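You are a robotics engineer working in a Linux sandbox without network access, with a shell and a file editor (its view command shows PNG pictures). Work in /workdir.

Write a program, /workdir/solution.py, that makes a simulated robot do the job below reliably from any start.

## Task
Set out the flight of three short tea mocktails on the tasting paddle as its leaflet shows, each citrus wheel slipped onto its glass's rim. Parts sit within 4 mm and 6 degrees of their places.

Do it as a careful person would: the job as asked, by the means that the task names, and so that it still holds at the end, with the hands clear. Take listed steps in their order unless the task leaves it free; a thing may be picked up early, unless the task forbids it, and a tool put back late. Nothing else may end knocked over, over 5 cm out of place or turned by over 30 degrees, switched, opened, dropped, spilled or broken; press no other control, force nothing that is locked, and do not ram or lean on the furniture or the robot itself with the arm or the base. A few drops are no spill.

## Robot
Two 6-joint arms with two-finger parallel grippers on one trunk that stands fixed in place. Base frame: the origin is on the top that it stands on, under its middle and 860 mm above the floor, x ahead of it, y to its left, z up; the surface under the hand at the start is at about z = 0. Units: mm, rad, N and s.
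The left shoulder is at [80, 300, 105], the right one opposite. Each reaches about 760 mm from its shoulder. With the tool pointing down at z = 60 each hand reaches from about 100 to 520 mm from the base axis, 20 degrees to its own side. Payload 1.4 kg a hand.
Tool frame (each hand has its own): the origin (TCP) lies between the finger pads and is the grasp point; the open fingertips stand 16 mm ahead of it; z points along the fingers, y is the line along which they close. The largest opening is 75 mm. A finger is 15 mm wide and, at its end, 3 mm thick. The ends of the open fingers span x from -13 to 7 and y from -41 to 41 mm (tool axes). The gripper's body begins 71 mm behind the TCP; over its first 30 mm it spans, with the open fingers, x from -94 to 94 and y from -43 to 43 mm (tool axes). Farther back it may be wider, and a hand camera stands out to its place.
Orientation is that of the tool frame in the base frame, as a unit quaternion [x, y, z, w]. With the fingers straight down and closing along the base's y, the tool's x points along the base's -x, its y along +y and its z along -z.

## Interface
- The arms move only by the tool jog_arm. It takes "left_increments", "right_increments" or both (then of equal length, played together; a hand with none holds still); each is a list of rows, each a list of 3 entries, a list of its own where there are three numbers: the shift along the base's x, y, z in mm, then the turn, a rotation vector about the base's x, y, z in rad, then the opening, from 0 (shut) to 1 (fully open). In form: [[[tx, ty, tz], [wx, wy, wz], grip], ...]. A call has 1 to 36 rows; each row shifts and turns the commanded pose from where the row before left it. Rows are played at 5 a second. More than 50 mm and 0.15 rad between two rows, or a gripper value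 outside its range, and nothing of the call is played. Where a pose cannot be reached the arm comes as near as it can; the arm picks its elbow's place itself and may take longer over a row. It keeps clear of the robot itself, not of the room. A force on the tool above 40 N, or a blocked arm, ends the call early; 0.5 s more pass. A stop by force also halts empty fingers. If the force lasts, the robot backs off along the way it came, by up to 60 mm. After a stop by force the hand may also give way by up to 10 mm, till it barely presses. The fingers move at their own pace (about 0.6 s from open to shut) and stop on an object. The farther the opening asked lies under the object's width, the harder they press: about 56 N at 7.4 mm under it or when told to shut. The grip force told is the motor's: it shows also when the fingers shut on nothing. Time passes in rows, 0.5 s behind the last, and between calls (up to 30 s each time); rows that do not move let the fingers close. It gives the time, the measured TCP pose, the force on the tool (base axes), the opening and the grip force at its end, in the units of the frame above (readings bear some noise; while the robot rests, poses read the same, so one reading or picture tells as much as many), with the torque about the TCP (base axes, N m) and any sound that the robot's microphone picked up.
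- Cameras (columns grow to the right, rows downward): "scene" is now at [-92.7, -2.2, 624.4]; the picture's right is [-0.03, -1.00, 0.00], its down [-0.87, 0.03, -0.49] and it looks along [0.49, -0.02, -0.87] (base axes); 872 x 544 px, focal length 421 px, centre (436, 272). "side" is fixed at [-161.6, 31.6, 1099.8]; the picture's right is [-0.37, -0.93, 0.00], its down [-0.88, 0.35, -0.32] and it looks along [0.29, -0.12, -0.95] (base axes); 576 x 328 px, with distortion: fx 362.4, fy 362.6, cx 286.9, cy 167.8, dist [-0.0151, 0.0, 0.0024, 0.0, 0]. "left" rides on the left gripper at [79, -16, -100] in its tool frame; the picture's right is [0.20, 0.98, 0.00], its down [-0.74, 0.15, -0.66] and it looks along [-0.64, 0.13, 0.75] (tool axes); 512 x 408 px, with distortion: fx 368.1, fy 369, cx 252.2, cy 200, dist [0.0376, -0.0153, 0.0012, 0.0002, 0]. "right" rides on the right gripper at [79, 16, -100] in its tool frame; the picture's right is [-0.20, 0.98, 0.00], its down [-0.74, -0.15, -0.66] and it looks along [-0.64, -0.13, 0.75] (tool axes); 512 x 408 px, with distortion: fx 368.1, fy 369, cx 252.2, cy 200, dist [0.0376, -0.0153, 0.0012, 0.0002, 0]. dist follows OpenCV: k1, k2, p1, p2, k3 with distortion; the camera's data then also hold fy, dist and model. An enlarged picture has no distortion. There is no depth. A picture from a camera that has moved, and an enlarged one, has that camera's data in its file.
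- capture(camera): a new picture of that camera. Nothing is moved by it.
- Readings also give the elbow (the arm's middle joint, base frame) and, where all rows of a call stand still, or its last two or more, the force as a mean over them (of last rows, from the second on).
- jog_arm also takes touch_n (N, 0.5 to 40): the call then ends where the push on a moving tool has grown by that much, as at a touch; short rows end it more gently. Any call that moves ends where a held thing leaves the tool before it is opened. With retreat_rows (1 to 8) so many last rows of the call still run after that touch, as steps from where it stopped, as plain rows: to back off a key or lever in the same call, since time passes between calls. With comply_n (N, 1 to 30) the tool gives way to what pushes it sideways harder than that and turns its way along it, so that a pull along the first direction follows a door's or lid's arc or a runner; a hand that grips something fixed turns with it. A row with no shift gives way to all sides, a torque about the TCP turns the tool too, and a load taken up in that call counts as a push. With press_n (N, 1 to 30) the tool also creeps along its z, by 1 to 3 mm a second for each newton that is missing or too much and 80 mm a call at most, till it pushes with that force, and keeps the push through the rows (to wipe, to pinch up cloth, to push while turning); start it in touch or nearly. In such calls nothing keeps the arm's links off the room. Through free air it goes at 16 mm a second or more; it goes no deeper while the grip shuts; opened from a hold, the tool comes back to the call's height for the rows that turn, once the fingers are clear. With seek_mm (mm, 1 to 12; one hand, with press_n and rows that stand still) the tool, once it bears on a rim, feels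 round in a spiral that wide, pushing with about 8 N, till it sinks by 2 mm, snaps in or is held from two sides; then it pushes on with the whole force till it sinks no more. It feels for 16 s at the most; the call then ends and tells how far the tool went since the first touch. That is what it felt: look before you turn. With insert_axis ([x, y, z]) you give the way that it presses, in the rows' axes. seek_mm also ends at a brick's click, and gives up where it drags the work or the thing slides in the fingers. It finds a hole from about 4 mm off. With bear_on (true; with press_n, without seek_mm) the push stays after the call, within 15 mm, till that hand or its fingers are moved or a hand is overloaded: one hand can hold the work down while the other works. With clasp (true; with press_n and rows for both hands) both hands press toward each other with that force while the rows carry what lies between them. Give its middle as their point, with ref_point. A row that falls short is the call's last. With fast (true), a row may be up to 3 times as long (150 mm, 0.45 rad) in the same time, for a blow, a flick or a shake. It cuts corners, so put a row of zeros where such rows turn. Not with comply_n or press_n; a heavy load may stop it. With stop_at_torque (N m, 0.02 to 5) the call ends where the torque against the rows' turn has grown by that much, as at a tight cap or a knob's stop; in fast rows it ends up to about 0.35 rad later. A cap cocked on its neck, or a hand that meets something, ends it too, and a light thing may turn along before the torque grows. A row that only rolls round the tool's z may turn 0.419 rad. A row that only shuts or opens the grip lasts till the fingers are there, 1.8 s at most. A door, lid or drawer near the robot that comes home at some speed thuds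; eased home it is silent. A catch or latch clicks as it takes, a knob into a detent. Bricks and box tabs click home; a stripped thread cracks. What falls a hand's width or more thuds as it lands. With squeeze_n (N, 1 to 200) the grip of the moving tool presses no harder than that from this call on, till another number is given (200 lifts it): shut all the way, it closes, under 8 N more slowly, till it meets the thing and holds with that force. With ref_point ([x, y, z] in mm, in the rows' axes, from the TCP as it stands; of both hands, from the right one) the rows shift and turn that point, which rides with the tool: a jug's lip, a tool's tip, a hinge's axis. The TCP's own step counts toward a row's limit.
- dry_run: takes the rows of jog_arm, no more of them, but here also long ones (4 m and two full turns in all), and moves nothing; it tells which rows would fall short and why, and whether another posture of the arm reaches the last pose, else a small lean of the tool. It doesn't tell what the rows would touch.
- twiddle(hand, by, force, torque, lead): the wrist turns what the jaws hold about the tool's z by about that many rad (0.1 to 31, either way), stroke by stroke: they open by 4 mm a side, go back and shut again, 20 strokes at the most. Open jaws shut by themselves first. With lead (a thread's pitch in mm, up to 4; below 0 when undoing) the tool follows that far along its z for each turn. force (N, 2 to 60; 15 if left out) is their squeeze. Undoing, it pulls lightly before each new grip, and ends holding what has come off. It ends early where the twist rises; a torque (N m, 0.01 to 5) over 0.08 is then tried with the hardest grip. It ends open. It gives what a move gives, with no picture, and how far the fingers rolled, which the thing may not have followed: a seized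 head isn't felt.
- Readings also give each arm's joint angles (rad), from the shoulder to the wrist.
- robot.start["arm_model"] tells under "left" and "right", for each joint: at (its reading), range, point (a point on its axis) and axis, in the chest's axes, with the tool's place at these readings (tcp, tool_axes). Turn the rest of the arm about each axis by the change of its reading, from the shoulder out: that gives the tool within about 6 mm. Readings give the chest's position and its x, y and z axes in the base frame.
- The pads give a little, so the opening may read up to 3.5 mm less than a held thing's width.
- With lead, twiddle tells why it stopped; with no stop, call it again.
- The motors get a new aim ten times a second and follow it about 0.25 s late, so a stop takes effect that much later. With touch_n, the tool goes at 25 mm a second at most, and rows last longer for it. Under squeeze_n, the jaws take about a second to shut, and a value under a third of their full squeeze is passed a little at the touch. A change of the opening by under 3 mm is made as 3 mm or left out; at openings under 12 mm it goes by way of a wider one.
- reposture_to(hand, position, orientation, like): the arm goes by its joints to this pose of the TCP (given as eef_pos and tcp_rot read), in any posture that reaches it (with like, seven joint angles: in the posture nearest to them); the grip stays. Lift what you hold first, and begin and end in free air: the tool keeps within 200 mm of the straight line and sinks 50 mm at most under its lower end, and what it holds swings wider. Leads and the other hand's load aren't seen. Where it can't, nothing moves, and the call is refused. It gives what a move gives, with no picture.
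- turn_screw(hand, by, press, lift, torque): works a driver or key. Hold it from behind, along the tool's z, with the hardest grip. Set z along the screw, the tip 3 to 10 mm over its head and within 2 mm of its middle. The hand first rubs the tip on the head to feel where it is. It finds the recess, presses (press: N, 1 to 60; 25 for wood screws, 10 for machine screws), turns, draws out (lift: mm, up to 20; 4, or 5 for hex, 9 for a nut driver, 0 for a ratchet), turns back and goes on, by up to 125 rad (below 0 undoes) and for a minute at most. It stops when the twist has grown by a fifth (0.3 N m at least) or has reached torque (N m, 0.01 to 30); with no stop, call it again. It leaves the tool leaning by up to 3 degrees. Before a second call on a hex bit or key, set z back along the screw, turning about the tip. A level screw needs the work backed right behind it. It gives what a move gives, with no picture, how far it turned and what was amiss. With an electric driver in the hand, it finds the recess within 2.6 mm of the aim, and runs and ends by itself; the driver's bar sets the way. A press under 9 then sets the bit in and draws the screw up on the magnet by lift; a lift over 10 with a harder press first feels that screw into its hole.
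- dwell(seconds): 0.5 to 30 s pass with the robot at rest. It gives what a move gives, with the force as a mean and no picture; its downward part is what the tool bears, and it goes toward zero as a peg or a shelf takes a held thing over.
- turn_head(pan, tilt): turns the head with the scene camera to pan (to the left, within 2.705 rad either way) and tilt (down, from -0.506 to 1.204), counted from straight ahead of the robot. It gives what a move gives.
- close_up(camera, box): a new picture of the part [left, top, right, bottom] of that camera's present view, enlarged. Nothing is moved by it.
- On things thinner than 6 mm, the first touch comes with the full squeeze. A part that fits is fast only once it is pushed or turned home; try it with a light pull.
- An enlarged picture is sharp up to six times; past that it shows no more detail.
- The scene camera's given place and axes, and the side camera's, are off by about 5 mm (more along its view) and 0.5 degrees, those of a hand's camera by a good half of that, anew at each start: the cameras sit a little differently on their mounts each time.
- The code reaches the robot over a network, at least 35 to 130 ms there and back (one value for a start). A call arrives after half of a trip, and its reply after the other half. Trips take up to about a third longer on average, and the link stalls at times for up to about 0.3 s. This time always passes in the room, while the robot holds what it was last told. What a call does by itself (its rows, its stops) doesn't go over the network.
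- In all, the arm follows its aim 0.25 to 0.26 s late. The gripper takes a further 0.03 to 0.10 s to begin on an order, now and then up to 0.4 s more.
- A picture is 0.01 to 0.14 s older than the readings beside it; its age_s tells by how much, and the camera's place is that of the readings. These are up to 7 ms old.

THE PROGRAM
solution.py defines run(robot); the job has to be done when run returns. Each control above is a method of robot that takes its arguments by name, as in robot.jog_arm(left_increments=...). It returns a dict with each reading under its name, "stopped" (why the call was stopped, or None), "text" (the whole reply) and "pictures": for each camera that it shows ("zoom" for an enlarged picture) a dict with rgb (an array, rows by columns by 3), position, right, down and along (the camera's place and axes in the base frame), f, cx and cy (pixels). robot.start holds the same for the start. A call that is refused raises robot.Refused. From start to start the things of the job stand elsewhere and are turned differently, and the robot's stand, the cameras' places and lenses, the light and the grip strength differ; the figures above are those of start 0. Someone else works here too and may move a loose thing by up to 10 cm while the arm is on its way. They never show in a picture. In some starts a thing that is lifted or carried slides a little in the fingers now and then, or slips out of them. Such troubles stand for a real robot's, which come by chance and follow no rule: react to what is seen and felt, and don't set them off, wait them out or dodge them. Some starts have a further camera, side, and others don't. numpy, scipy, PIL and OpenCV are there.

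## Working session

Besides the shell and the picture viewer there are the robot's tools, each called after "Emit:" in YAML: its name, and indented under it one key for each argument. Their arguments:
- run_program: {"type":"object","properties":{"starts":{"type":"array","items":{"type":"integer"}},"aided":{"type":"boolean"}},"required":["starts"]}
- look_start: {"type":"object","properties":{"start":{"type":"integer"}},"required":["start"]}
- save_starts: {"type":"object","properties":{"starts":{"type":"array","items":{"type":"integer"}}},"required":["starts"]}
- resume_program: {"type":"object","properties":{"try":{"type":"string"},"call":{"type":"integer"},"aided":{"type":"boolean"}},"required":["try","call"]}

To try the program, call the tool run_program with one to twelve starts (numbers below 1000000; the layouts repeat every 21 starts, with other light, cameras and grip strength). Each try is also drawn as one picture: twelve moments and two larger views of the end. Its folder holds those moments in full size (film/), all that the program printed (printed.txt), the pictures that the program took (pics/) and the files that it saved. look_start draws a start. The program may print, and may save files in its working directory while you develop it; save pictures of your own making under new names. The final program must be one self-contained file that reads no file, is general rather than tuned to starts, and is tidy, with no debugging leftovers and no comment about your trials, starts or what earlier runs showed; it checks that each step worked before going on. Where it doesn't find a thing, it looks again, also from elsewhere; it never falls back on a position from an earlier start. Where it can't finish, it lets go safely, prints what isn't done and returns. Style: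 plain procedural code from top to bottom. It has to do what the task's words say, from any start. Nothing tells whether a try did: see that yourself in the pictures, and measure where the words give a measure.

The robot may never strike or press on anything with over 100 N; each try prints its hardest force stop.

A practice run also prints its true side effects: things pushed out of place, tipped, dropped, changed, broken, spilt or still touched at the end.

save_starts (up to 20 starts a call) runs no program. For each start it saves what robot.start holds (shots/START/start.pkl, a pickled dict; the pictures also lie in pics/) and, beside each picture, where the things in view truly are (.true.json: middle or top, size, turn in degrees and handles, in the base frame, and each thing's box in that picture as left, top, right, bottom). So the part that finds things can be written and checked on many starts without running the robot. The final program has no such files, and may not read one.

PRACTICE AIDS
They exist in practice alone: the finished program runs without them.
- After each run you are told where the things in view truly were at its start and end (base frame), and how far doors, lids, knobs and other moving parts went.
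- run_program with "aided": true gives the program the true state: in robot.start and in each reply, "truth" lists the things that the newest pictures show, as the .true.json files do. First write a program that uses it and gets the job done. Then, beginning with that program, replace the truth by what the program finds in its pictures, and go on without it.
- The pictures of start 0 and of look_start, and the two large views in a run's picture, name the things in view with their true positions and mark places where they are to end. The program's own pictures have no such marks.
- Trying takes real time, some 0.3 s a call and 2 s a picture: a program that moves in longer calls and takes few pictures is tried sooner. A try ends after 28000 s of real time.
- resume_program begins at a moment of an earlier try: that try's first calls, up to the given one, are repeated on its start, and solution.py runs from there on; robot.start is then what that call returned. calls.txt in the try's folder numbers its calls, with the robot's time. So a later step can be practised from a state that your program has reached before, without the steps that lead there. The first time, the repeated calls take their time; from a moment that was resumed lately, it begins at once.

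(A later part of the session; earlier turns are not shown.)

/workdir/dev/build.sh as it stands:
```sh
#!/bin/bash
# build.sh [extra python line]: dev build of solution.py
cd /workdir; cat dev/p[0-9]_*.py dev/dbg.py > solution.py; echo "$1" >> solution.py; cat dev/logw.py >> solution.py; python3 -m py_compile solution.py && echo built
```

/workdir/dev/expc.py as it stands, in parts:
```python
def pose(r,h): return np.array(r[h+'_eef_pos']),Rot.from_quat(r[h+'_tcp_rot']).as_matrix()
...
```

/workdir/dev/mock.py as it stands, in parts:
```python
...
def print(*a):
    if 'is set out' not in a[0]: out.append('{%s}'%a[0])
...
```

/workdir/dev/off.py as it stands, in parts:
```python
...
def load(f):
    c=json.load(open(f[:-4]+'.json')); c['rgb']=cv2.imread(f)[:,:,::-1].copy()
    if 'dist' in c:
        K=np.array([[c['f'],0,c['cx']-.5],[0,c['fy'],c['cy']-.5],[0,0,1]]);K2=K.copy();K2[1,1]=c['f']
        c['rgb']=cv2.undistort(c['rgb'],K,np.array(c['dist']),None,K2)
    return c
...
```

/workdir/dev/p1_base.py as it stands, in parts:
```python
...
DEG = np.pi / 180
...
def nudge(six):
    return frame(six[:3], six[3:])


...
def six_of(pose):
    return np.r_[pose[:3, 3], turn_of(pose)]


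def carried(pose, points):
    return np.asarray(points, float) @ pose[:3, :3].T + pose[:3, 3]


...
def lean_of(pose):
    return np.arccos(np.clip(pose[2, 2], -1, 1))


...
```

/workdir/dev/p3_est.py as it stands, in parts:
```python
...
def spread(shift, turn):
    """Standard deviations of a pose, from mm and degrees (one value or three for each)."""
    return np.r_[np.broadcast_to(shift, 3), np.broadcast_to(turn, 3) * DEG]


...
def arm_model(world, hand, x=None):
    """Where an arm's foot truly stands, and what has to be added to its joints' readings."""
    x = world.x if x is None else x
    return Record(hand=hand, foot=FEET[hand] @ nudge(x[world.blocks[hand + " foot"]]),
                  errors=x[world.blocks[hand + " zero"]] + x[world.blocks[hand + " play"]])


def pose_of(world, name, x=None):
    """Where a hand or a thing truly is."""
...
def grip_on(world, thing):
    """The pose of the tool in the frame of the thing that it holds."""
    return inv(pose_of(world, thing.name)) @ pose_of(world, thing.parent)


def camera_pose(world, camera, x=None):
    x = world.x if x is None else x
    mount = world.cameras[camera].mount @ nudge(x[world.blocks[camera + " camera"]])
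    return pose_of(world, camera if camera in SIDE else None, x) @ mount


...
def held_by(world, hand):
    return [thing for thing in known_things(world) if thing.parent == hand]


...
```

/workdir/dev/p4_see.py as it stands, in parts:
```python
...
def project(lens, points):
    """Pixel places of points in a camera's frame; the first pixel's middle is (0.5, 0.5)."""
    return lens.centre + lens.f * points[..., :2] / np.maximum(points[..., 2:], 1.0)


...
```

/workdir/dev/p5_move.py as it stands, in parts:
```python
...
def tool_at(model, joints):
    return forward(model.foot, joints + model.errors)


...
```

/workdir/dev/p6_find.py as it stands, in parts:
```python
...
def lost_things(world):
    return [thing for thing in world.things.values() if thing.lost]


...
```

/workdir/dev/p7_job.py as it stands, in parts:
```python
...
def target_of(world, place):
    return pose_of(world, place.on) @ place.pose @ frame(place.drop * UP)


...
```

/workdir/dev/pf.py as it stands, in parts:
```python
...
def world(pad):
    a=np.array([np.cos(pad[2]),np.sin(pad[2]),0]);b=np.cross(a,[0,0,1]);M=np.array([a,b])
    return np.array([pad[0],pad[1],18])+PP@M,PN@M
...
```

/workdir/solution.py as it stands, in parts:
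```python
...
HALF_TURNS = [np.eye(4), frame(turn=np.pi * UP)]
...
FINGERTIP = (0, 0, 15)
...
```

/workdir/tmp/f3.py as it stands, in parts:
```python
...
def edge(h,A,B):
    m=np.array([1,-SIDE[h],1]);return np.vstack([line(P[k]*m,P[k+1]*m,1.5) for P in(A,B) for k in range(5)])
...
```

```bash
cd /workdir; cat > dev/dbg.py <<'EOF'

# ---- dev hooks
np.set_printoptions(suppress=True,linewidth=220,precision=1)
_MID={'paddle':(30,0,9),'flask':(0,0,48.5),'glass':(0,0,45),'card':(0,0,20)};TIME_LIMIT=2600
_FITS=[];_last=[None];_O={n:globals()[n] for n in 'fit_outline observe glide travel shut take_picture take set_down sits_right find open_to jog survey calibrate'.split()}
def _truth(world,thing,T):
    c=carried(pose_of(world,thing.name),_MID.get(thing.kind,(0,0,0)))
    T=[t for t in T or [] if t['name'].split()[-1]==thing.kind and (thing.kind not in('flask','wheel','card') or t['name'].startswith(thing.colour))]
    if not T: return ''
    t=min(T,key=lambda t:norm(c-t['centre']));return 'err %s tilt %s/%.1f'%(c-t['centre'],t['tilt'],lean_of(pose_of(world,thing.name))/DEG)
def fit_outline(*a):
    _last[0]=_O['fit_outline'](*a);return _last[0]
def take_picture(*a):
    p=_O['take_picture'](*a);p.call=len(_LG.L)-1;p.truth=_LG.L[-1][2].get('truth');return p
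def observe(world,picture,thing):
    r0=inv(camera_pose(world,picture.camera))@pose_of(world,thing.name);ok=_O['observe'](world,picture,thing);f=_last[0]
    if f is not None:
        _FITS.append((picture.call,thing.name,ok,project(picture,carried(r0@nudge(f.change),f.edge[:,:3])).astype('f4')))
        print('   ',picture.camera[0],thing.name,{True:'',False:'NO',None:'NO?'}[ok],'%.2f/%d'%(f.support,f.count),f.change/spread(1,1),_truth(world,thing,picture.truth))
    return ok
def glide(world,*a,**k):
    n=len(_LG.L);r=_O['glide'](world,*a,**k);print('  glide %.1f %.1f in %d'%(*r,len(_LG.L)-n));return r
def travel(world,hand,goal):
    _O['travel'](world,hand,goal);print('  travel',hand,pose_of(world,hand)[:3,3],'miss',pose_of(world,hand)[:3,3]-tool_at(arm_model(world,hand),goal)[:3,3])
def shut(world,hand,squeeze):
    _O['shut'](world,hand,squeeze);print('  shut',world.arms[hand].width,_LG.L[-1][2][hand+'_grasp_force'])
def open_to(world,hand,width):
    for t in held_by(world,hand):
        if getattr(t,'aim',None): print('  release',t.name,six_of(inv(target_of(world,t.aim))@pose_of(world,t.name))[:3],'grip',carried(grip_on(world,t),FINGERTIP))
    _O['open_to'](world,hand,width)
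def take(world,thing,plan):
    print('==',thing.name,thing.column,plan.hand,round(plan.cost,1),'tilt',round(np.arccos(-(plan.turn @ plan.grip)[2, 2]) / DEG),'t',_LG.L[-1][2].get('t'));_O['take'](world,thing,plan)
def set_down(world,thing,place):
    thing.aim=place;_O['set_down'](world,thing,place)
def sits_right(world,thing,place,cameras):
    r=_O['sits_right'](world,thing,place,cameras);off=inv(pose_of(world,place.on)@place.pose)@pose_of(world,thing.name)
    if off[0,0]<0: off=off@HALF_TURNS[1]
    print('  sits',thing.name,r,six_of(off)/spread(1,1));return r
def find(world,pictures,thing):
    _O['find'](world,pictures,thing);print('  find',thing.name,'LOST' if thing.lost else pose_of(world,thing.name)[:2,3])
def survey(world):
    print('  survey',[t.name for t in lost_things(world)][:4]);return _O['survey'](world)
def jog(world,*a,**k):
    _O['jog'](world,*a,**k);r=_LG.L[-1][2]
    if r.get('t',0)>TIME_LIMIT: raise RuntimeError('dev time limit')
    for key in r:
        if 'sound' in key or 'heard' in key: print('  SOUND',key,r[key])
# event log for offline replay of the estimator
_EV=[];_DEPTH=[0]
def _event(name,pack):
    f=globals()[name]
    def g(world,*a,**k):
        if not _DEPTH[0]: _EV.append((name,len(_LG.L)-1,pack(world,*a,**k)))
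        _DEPTH[0]+=1
        try: return f(world,*a,**k)
        finally: _DEPTH[0]-=1
    globals()[name]=g
_gone=lambda w:[t.name for t in lost_things(w)]
_event('note_readings',lambda w,r:None)
_event('put',lambda w,t,par,pose,dev:(t.name,t.kind,bool(t.stand),par,pose.copy(),np.array(dev)))
_event('loosen',lambda w,n,dev,about=np.eye(4):(n,np.array(dev),about.copy()))
_event('update',lambda w,*a:a)
_event('observe',lambda w,p,t:(p.camera,p.call,t.name,w.cameras['scene'].mount,_gone(w)))
_event('verdict',lambda w,ps,t:([(p.camera,p.call) for p in ps],None,t.name,w.cameras['scene'].mount,_gone(w)))
_event('observe_fingers',lambda w,p:(p.camera,p.call))
EOF
dev/build.sh; python3 - <<'EOF'
import pickle
L=pickle.load(open('/workdir/runs/015_start0/log.pkl','rb'))
ks=set()
for n,a,r in L: ks|=set(r)
print(ks)
import collections
print(collections.Counter(str(r.get('sound',r.get('sounds'))) for n,a,r in L))
print(L[45][2]['text'][:900])
EOF
```

```text
built
{'1.41 times; it has an f, cx and cy of its own', '1.69 times; it has an f, cx and cy of its own', '4.42 times; it has an f, cx and cy of its own', '1.91 times; it has an f, cx and cy of its own', '3.35 times; it has an f, cx and cy of its own', '1.75 times; it has an f, cx and cy of its own', '1.61 times; it has an f, cx and cy of its own', 'right_grasp_force', 'right_torque', '1.73 times; it has an f, cx and cy of its own', '1.86 times; it has an f, cx and cy of its own', '1.23 times; it has an f, cx and cy of its own', '4.77 times; it has an f, cx and cy of its own', '1.15 times; it has an f, cx and cy of its own', 'left_grasp_force', '2.54 times; it has an f, cx and cy of its own', 'left_ft_force', '4.73 times; it has an f, cx and cy of its own', '4.86 times; it has an f, cx and cy of its own', 'right_joint angles',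 't', '1.46 times; it has an f, cx and cy of its own', '2.02 times; it has an f, cx and cy of its own', '1.74 times; it has an f, cx and cy of its own', '3.29 times; it has an f, cx and cy of its own', '1.80 times; it has an f, cx and cy of its own', 'chest axes', '4.15 times; it has an f, cx and cy of its own', '2.42 times; it has an f, cx and cy of its own', '2.14 times; it has an f, cx and cy of its own', '3.28 times; it has an f, cx and cy of its own', '1.70 times; it has an f, cx and cy of its own', '4.95 times; it has an f, cx and cy of its own', '1.68 times; it has an f, cx and cy of its own', '3.78 times; it has an f, cx and cy of its own', '3.59 times; it has an f, cx and cy of its own', '2.20 times; it has an f, cx and cy of its own', 'pictures', '3.75 times; it has an f, cx and cy of its own', '3.68 times; it has an f, cx and cy of its own', '4.65 times; it has an f, cx and cy of its own', '1.76 times; it has an f, cx and cy of its own', '2.01 times; it has an f, cx and cy of its own', '2.36 times; it has an f, cx and cy of its own', 'right_tcp_rot', "left joints allow a turn about the tool's z of", 'truth', '1.05 times; it has an f, cx and cy of its own', '2.87 times; it has an f, cx and cy of its own', '1.25 times; it has an f, cx and cy of its own', '1.55 times; it has an f, cx and cy of its own', '1.53 times; it has an f, cx and cy of its own', 'arm_model', '1.01 times; it has an f, cx and cy of its own', '1.11 times; it has an f, cx and cy of its own', '4.50 times; it has an f, cx and cy of its own', 'left_torque', 'left_width', 'left_tcp_rot', 'chest position', 'right_width', '1.32 times; it has an f, cx and cy of its own', '4.27 times; it has an f, cx and cy of its own', 'left_eef_pos', 'left_mean force', '1.10 times; it has an f, cx and cy of its own',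 '4.40 times; it has an f, cx and cy of its own', '1.77 times; it has an f, cx and cy of its own', '1.02 times; it has an f, cx and cy of its own', '1.36 times; it has an f, cx and cy of its own', '1.09 times; it has an f, cx and cy of its own', '3.37 times; it has an f, cx and cy of its own', '1.54 times; it has an f, cx and cy of its own', 'text', '4.45 times; it has an f, cx and cy of its own', 'left_joint angles', '3.60 times; it has an f, cx and cy of its own', '5.01 times; it has an f, cx and cy of its own', '4.69 times; it has an f, cx and cy of its own', '2.70 times; it has an f, cx and cy of its own', '4.39 times; it has an f, cx and cy of its own', 'taken', '1.81 times; it has an f, cx and cy of its own', '1.78 times; it has an f, cx and cy of its own', 'left_elbow', '1.33 times; it has an f, cx and cy of its own', 'right_elbow', '1.22 times; it has an f, cx and cy of its own', "right joints allow a turn about the tool's z of", 'right_mean force', '3.74 times; it has an f, cx and cy of its own', '4.52 times; it has an f, cx and cy of its own', '1.38 times; it has an f, cx and cy of its own', '4.18 times; it has an f, cx and cy of its own', '3.73 times; it has an f, cx and cy of its own', 'right_ft_force', '2.65 times; it has an f, cx and cy of its own', '4.87 times; it has an f, cx and cy of its own', '4.64 times; it has an f, cx and cy of its own', 'head pan, tilt', '4.74 times; it has an f, cx and cy of its own', '5.07 times; it has an f, cx and cy of its own', '2.21 times; it has an f, cx and cy of its own', '4.61 times; it has an f, cx and cy of its own', '3.70 times; it has an f, cx and cy of its own', '3.41 times; it has an f, cx and cy of its own', 'stopped', '4.23 times; it has an f, cx and cy of its own', '1.56 times; it has an f, cx and cy of its own',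 'right_eef_pos', '3.42 times; it has an f, cx and cy of its own'}
Counter({'None': 1081})
t: 106.3
left_eef_pos: [68.3, -103.6, 49.8]
left_tcp_rot: [0.127, 0.992, -0.006, -0.003]
left_ft_force: [-0.8, 4.5, -1.0]
left_mean force: [-1.0, 5.12, -0.03]
left_torque: [-0.03, -0.09, 0.07]
left_width: 36.9
left_grasp_force: 26.7
left_joint angles: [1.445, 0.585, 0.0, 1.367, 1.182, 1.56, 1.19]
left_elbow: [81.0, 135.0, 325.0]
right_eef_pos: [-89.7, -511.5, 229.2]
right_tcp_rot: [0.862, 0.457, -0.191, 0.107]
right_ft_force: [-0.3, -0.9, -0.4]
right_mean force: [-0.28, -0.46, 0.3]
right_torque: [0.03, -0.06, 0.06]
right_width: 75.0
right_grasp_force: 0.1
right_joint angles: [-2.196, -0.208, 0.0, 1.602, 1.306, 1.55, -0.024]
right_elbow: [80.1, -272.1, 363.0]
left joints allow a turn about the tool's z of: [3.316, -0.873]
chest position: [-0.0, 0.1, 105.1]
chest axes: [[1.0, 0.0, 0.0], [0.0, 1.0, 0.0], [0.0, 0.0, 1.0]]
head pan, tilt: [0.0, 1.07]
```

```bash
cd /workdir && wc -l dev/p*.py dev/dbg.py dev/logw.py solution.py && cat dev/build.sh
```

```text
   116 dev/p1_base.py
   210 dev/p2_shapes.py
   206 dev/p3_est.py
   221 dev/p4_see.py
   206 dev/p5_move.py
   164 dev/p6_find.py
   134 dev/p7_job.py
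   294 dev/p8_run.py
    61 dev/pf.py
    65 dev/dbg.py
    29 dev/logw.py
  1646 solution.py
  3352 total
#!/bin/bash
# build.sh [extra python line]: dev build of solution.py
cd /workdir; cat dev/p[0-9]_*.py dev/dbg.py > solution.py; echo "$1" >> solution.py; cat dev/logw.py >> solution.py; python3 -m py_compile solution.py && echo built
```

```bash
cd /workdir && cat dev/p1_base.py dev/p2_shapes.py
```

```text
"""Sets out the flight of three tea mocktails on the tasting paddle, in the leaflet's order.

The outline of every part is known. Outlines are fitted to enlarged pictures, and each fit
updates one common estimate of where the parts, the cameras and the soft arms truly are.
Each part is taken with a grasp that keeps clear of its neighbours, lined up over its place
by sight, lowered, let go and looked at again. Units are mm, rad and N.
"""
from contextlib import suppress
from types import SimpleNamespace as Record

import cv2
import numpy as np
from numpy.linalg import inv, norm
from scipy.spatial import ConvexHull
from scipy.spatial.transform import Rotation

DEG = np.pi / 180
UP = np.array([0.0, 0.0, 1.0])
SIDE = {"left": 1, "right": -1}
OTHER = {"left": "right", "right": "left"}


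class Trouble(Exception):
    """A step did not go as it should."""


# ---------------------------------------------------------------- frames

def frame(shift=(0, 0, 0), turn=(0, 0, 0)):
    pose = np.eye(4)
    pose[:3, :3] = cv2.Rodrigues(np.array(turn, float))[0]
    pose[:3, 3] = shift
    return pose


def nudge(six):
    return frame(six[:3], six[3:])


def turn_of(pose):
    return Rotation.from_matrix(pose[:3, :3]).as_rotvec()


def six_of(pose):
    return np.r_[pose[:3, 3], turn_of(pose)]


def carried(pose, points):
    return np.asarray(points, float) @ pose[:3, :3].T + pose[:3, 3]


def unit(vectors):
    return vectors / (norm(vectors, axis=-1, keepdims=True) + 1e-9)


def lean_of(pose):
    return np.arccos(np.clip(pose[2, 2], -1, 1))


def yaw_of(pose):
    return np.arctan2(pose[1, 0], pose[0, 0])


def hand_turn(heading, tilt):
    """Fingers down, leaning forward by tilt, with the hand's camera looking along heading."""
    return frame(turn=heading * UP) @ frame(turn=(0, np.pi - tilt, 0))


# ---------------------------------------------------------------- the arms

# Joints: swing, shoulder, elbow, wrist pitch, wrist yaw, roll.
LINKS = np.array([264.0, 252.3, 73.7])
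ELBOW_BEND = 0.2401
SHOULDER = np.array([20.0, 0.0, 105.0])
WRIST_TO_TCP = np.array([44.3, 0.0, 166.6])
JOINT_LOW = np.array([-2.5, -1.53, 0.68, -1.535, -1.53, -2.06])
JOINT_HIGH = np.array([2.5, 2.05, 3.05, 1.535, 1.53, 2.06])
FEET = {hand: frame((60, 300 * side, 0)) for hand, side in SIDE.items()}


def arm_points(foot, joints):
    """The shoulder, the elbow and the two joints of the wrist, of an arm whose foot has this pose."""
    pitch = np.cumsum(joints[1:4]) - [0, ELBOW_BEND, 0]
    steps = LINKS[:, None] * np.array([np.sin(pitch), np.zeros(3), np.cos(pitch)]).T
    return carried(foot @ frame(turn=joints[0] * UP), np.cumsum(np.vstack([SHOULDER, steps]), 0))


def forward(foot, joints):
    pose = (foot @ frame(turn=joints[0] * UP) @ frame(turn=(0, joints[1:4].sum(), 0))
            @ frame(turn=(joints[4], 0, 0)) @ frame(turn=joints[5] * UP))
    pose[:3, 3] = arm_points(foot, joints)[3] + pose[:3, :3] @ WRIST_TO_TCP
    return pose


def inverse(foot, tool):
    """The joint angles for a pose of the tool; not numbers where the arm is too short."""
    tool = inv(foot) @ tool
    wrist = carried(tool, -WRIST_TO_TCP)
    swing = np.arctan2(wrist[1], wrist[0])
    rest = frame(turn=-swing * UP) @ tool
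    pitch = np.arctan2(rest[0, 2], rest[2, 2]) % (2 * np.pi)
    out = np.hypot(wrist[0], wrist[1]) - SHOULDER[0] - LINKS[2] * np.sin(pitch)
    rise = wrist[2] - SHOULDER[2] - LINKS[2] * np.cos(pitch)
    cosine = (out ** 2 + rise ** 2 - LINKS[0] ** 2 - LINKS[1] ** 2) / (2 * LINKS[0] * LINKS[1])
    bend = np.arccos(cosine) if abs(cosine) < 0.998 else np.nan
    shoulder = np.arctan2(out, rise) - np.arctan2(LINKS[1] * np.sin(bend), LINKS[0] + LINKS[1] * np.cos(bend))
    elbow = bend + ELBOW_BEND
    return np.array([swing, shoulder, elbow, pitch - shoulder - elbow,
                     -np.arcsin(np.clip(rest[1, 2], -1, 1)), np.arctan2(rest[1, 0], rest[1, 1])])


def joint_room(joints):
    """How far the nearest joint is from its limit; negative where the pose is out of reach."""
    return -1.0 if np.isnan(joints).any() else np.minimum(joints - JOINT_LOW, JOINT_HIGH - joints).min()


# ---------------------------------------------------------------- solids

def solid(corners):
    """A convex body: its bounding planes, points spread over its skin, and a sphere around it."""
    corners = np.array(corners, float)
    hull, middle = ConvexHull(corners), (corners.min(0) + corners.max(0)) / 2
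    radius = norm(corners - middle, axis=1).max()
    spacing, points = max(4.0, radius / 6), []
    for a, b, c in corners[hull.simplices]:
        count = int(max(norm(a - b), norm(b - c), norm(c - a)) / spacing) + 1
        i, j = np.array([(i, j) for i in range(count + 1) for j in range(count + 1 - i)]).T / count
        points.append(a + np.outer(i, b - a) + np.outer(j, c - a))
    points = np.vstack(points)
    skin = np.vstack([corners, corners.mean(0), points[np.unique(np.round(points / spacing), axis=0, return_index=True)[1]]])
    return Record(planes=np.unique(hull.equations.round(4), axis=0), skin=skin, middle=middle, radius=radius)


def box(xs, ys, zs):
    return solid([(x, y, z) for x in xs for y in ys for z in zs])


def ring(radius, z, count):
    angles = (np.arange(count) + 0.5) * 2 * np.pi / count
    return np.c_[radius * np.cos(angles), radius * np.sin(angles), np.full(count, float(z))]


def drum(profile, pose=np.eye(4)):
    return solid(carried(pose, np.vstack([ring(radius, z, 16) for radius, z in profile])))


def staves(low, high, wall, count=12):
    """A hollow cone between two rings, each given by its outer radius and its height."""
    rings = np.array([ring(radius - inward, z, count) for radius, z in (low, high) for inward in (-0.5, wall - 0.5)])
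    return [solid(np.vstack([rings[:, k - 1], rings[:, k]])) for k in range(count)]


# ---------------------------------------------------------------- outlines
# An outline is an array of rows: a point on an edge and the edge's direction, in the part's
# own frame. What is seen depends on the eye, which is given in the same frame.

def line(start, end, spacing=4.0):
    start, end = np.array(start, float), np.array(end, float)
    count = max(1, round(norm(end - start) / spacing))
    points = start + np.outer((np.arange(count) + 0.5) / count, end - start)
    return np.c_[points, np.tile(unit(end - start), (count, 1))]


def circle(radius, z, count=32, centre=(0, 0)):
    points = ring(radius, z, count)
    return np.c_[points + [*centre, 0], unit(np.cross(UP, points))]


def near_arc(radius, z, eye, count=32):
    edge = circle(radius, z, count)
    return edge[((eye - edge[:, :3])[:, :2] * edge[:, :2]).sum(1) > 0]


def flanks(profile, eye, spacing=4.0):
    """The two side contours of a body of revolution."""
    rows = [np.zeros((0, 6))]
    distance, bearing = np.hypot(eye[0], eye[1]), np.arctan2(eye[1], eye[0])
    for (r0, z0), (r1, z1) in zip(profile, profile[1:]):
        cosine = (r0 + (r1 - r0) / (z1 - z0) * (eye[2] - z0)) / distance
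        if abs(cosine) < 0.9:
            for angle in bearing + np.arccos(cosine) * np.array([-1, 1]):
                out = np.array([np.cos(angle), np.sin(angle), 0])
                rows.append(line(r0 * out + z0 * UP, r1 * out + z1 * UP, spacing))
    return np.vstack(rows)


def seen_in_hollow(edge, eye, within_mouth):
    """The rows of an edge below the paddle's top that are seen through the hollow's mouth."""
    points = edge[:, :3]
    share = (PADDLE_TOP - points[:, 2]) / (eye[2] - points[:, 2])
    return edge[within_mouth(points + share[:, None] * (eye - points))]


# The paddle's frame: x toward the handle, y toward the flasks' wells, z up from the table.
PADDLE_TOP = 18.0
CHAMFER = 1.5
COLUMNS = (-100.0, 0.0, 100.0)
FLASK_WELL = Record(y=48.7, radius=19.6, floor=8.0)
GLASS_WELL = Record(y=-17.7, radius=20.6, floor=12.0)
SLOT = Record(y=-63.9, half_length=28.8, half_width=1.3, floor=8.0)


def paddle_outline(eye):
    top, low = PADDLE_TOP, PADDLE_TOP - CHAMFER
    corners = [(-155, -78, top), (155, -78, top), (155, 78, top), (-155, 78, top)]
    rows = [line(corners[k - 1], corners[k], 10) for k in range(4)]
    for x in COLUMNS:
        for well in (FLASK_WELL, GLASS_WELL):
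            centre, mouth = (x, well.y), well.radius + CHAMFER
            rows.append(circle(mouth, top, 24, centre))
            rows.append(seen_in_hollow(circle(well.radius, low, 24, centre), eye,
                                       lambda at: norm(at[:, :2] - centre, axis=1) < mouth - 1.2))
        for rim, z in ((CHAMFER, top), (0, low)):
            a, b = SLOT.half_length + rim, SLOT.half_width + rim
            corners = np.array([(-a, -b, z), (a, -b, z), (a, b, z), (-a, b, z)]) + (x, SLOT.y, 0)
            edge = np.vstack([line(corners[k - 1], corners[k], 7) for k in range(4)])
            half = np.array([SLOT.half_length, SLOT.half_width]) + CHAMFER + (0.1 if rim else -1.0)
            rows.append(seen_in_hollow(edge, eye, lambda at: (abs(at[:, :2] - (x, SLOT.y)) < half).all(1)))
    return np.vstack(rows)


def flask_outline(eye):
    return np.vstack([circle(8.7, 97, 20), flanks([(8.1, 88), (8.7, 97)], eye, 3),
                      near_arc(19.2, 44, eye), near_arc(19.2, 20, eye), near_arc(19, 0, eye),
                      flanks([(19, 0), (19, 52), (9, 70)], eye)])


GLASS_PROFILE = [(20.0, 9.0), (25.5, 16.0), (28.5, 26.0), (27.3, 37.0), (22.7, 58.0), (24.3, 72.0), (29.0, 90.0)]


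def glass_outline(eye):
    return np.vstack([circle(29.0, 90, 40), circle(26.8, 90, 40), flanks(GLASS_PROFILE, eye), near_arc(20.0, 0, eye)])


def ball_outline(eye):
    distance = norm(eye)
    across = unit(np.cross(eye, [1, 0.1, 0]))
    axes = np.array([across, np.cross(eye / distance, across), eye / distance])
    edge = circle(15 * np.sqrt(1 - (15 / distance) ** 2), 15 ** 2 / distance, 40)
    return np.c_[edge[:, :3] @ axes, edge[:, 3:] @ axes]


def wheel_outline(eye):
    """The wheel's faces look along y, and its slit opens downward."""
    face, open_view = 2.5 * np.sign(eye[1]), abs(unit(eye)[1]) > 0.25
    near, far, *pith = [circle(radius, y, 40)[:, [0, 2, 1, 3, 5, 4]]
                        for radius, y in ((21, face), (21, -face), (19, face), (16.8, face))]
    far = far[((eye - far[:, :3]) * far[:, :3])[:, [0, 2]].sum(1) > 0]
    rind = flanks([(21, -2.5), (21, 2.5)], eye[[0, 2, 1]], 1.7)[:, [0, 2, 1, 3, 5, 4]]
    rims = np.vstack([near, far, rind] + pith * int(open_view))
    slit = [line((2.4 * side, face, 3), (2.4 * side, face, -16), 2) for side in (-1, 1)]
    spokes = [line(*[(r * np.sin(a), face, r * np.cos(a)) for r in (7, 16)]) for a in np.arange(-144, 145, 36) * DEG]
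    return np.vstack([rims[(rims[:, 2] > 0) | (abs(rims[:, 0]) > 4.5)]] + (slit + spokes) * int(open_view))


def card_outline(eye):
    """The card's printed face looks along -y; its origin is the middle of its lower edge."""
    face, end = np.sign(eye[1]), 28 * np.sign(eye[0])
    corners = [(-28, face, 0), (28, face, 0), (28, face, 40), (-28, face, 40)]
    rows = [line(corners[k - 1], corners[k], 3) for k in range(4)] + [line((-28, -face, 40), (28, -face, 40), 3)]
    return np.vstack(rows + [line((end, -face, 0), (end, -face, 40), 3)] * int(abs(eye[0]) > 28))


def tray_outline(eye):
    corners = [(-87, -26, 14), (87, -26, 14), (87, 26, 14), (-87, 26, 14)]
    return np.vstack([line(corners[k - 1], corners[k], 6) for k in range(4)])


def fingers_outline(eye):
    """The contours of the fully open fingertips, from the hand's own camera."""
    near = [(10.2, 49, -30), (9.9, 43.5, -16.8), (9.1, 39.5, 9.7), (5.8, 37.5, 14.9), (-3.8, 37.5, 15), (-16.2, 37.5, 0.5)]
    far = [(7.8, -49, -25.6), (8.6, -43.5, -15.4), (7.5, -39.5, 13), (6.1, -37.5, 14.3), (-4.6, -37.5, 14.1), (-19.8, -37.5, -3.3)]
    contours = np.array([near, far]) * (1, np.sign(eye[1]), 1)
    return np.vstack([line(start, end, 1.5) for contour in contours for start, end in zip(contour, contour[1:])])


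# A finger's cross sections, from its tip back: z, least and most x, inner and outer y.
FINGER = np.array([(15.5, -5, 6.5, 0, 2.2), (-15, -33, 7.5, 0, 6.5), (-34, -58, 7.5, 1.5, 16), (-64, -94, 7.5, 3, 27)])


def finger_solid(first, side):
    return solid([(x, side * y, z) for z, x0, x1, y0, y1 in FINGER[first:first + 2] for x in (x0, x1) for y in (y0, y1)])


FINGER_SOLIDS = {side: [finger_solid(first, side) for first in range(3)] for side in (-1, 1)}
HAND_SOLIDS = [box((-94, 7), (-45, 45), (-98, -64)), drum([(32, -190), (32, -98)], frame((-44.3, 0, 0)))]
CAMERA_SOLIDS = {hand: [box((70, 104), sorted((-SIDE[hand], -35 * SIDE[hand])), (-126, -92)),
                        box((-15, 75), sorted((5 * SIDE[hand], -22 * SIDE[hand])), (-120, -105))] for hand in SIDE}

# For each kind of thing: its outline and how far that may be off; the least likeness for a find and
# the least share of the outline on edges for a fit; the height of its origin where it waits; the
# turns under which it looks different; points that show its colour; its solids and those of its stand.
SHAPES = {
    "paddle": Record(outline=paddle_outline, slack=0.15, least_score=0.5, least_support=0.18, height=0.0,
                     turns=np.arange(0, 360, 5) * DEG, patch=None,
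                     solids=[box((-155, 155), (-78, 78), (0, 18)), box((155, 215), (-18, 18), (0, 18))], stand=[]),
    "tray": Record(outline=tray_outline, slack=0.8, least_score=0.65, least_support=0.25, height=0.0,
                   turns=np.arange(0, 180, 6) * DEG,
                   patch=np.array([(x, y, 14) for x in (-75, -25, 25, 75) for y in (-20, 20)]),
                   solids=[box((-87, 87), (-26, 26), (0, 14))], stand=[]),
    "flask": Record(outline=flask_outline, slack=0.25, least_score=0.42, least_support=0.25, height=0.0,
                    turns=[0.0], patch=np.vstack([ring(11, z, 6) for z in (16, 28, 40)]),
                    solids=[drum([(19, 0), (19, 52), (9, 70)]), drum([(9.5, 70), (9.5, 97)])], stand=[]),
    "glass": Record(outline=glass_outline, slack=0.5, least_score=0.55, least_support=0.25, height=0.0,
                    turns=[0.0], patch=None,
                    solids=[drum([(20, 0), (28.5, 20), (28.5, 32), (22.7, 58)]), *staves((22.7, 58), (29, 90), 2.2)],
                    stand=[]),
    "ball": Record(outline=ball_outline, slack=0.2, least_score=0.6, least_support=0.3, height=15.0,
                   turns=[0.0], patch=np.vstack([ring(9, 0, 8), ring(4, 5, 4)]),
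                   solids=[drum([(6, -14), (13, -8), (15, 0), (13, 8), (6, 14)])], stand=[]),
    "wheel": Record(outline=wheel_outline, slack=0.2, least_score=0.38, least_support=0.25, height=27.5,
                    turns=np.arange(0, 180, 10) * DEG,
                    patch=np.array([(20 * np.sin(a), 0, 20 * np.cos(a)) for a in np.linspace(-1.2, 1.2, 9)]),
                    solids=[drum([(21, -2.5), (21, 2.5)], frame(turn=(90 * DEG, 0, 0)))],
                    stand=[box((-1.5, 1.5), (-29, 29), (-27.5, 2)), box((-28, 28), (-29, 29), (-27.5, -23.5))]),
    "card": Record(outline=card_outline, slack=0.2, least_score=0.48, least_support=0.22, height=6.0,
                   turns=np.arange(-180, 0, 10) * DEG,
                   patch=np.array([(x, 0, z) for x in (-24, -12, 0, 12, 24) for z in (17, 38)]),
                   solids=[box((-28, 28), (-1, 1), (0, 40))], stand=[box((-40, 40), (-16, 16), (-6, 11))]),
}
# The things on the table, the most telling ones first, each with its colour.
THINGS = [("paddle", None), ("tray", "black"), ("flask", "red"), ("flask", "yellow"), ("flask", "green"),
          *[("glass", None)] * 3, ("card", "red"), ("card", "yellow"), ("card", "green"),
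          ("wheel", "lemon"), ("wheel", "lime"), ("wheel", "orange"), *[("ball", "white")] * 3]
```

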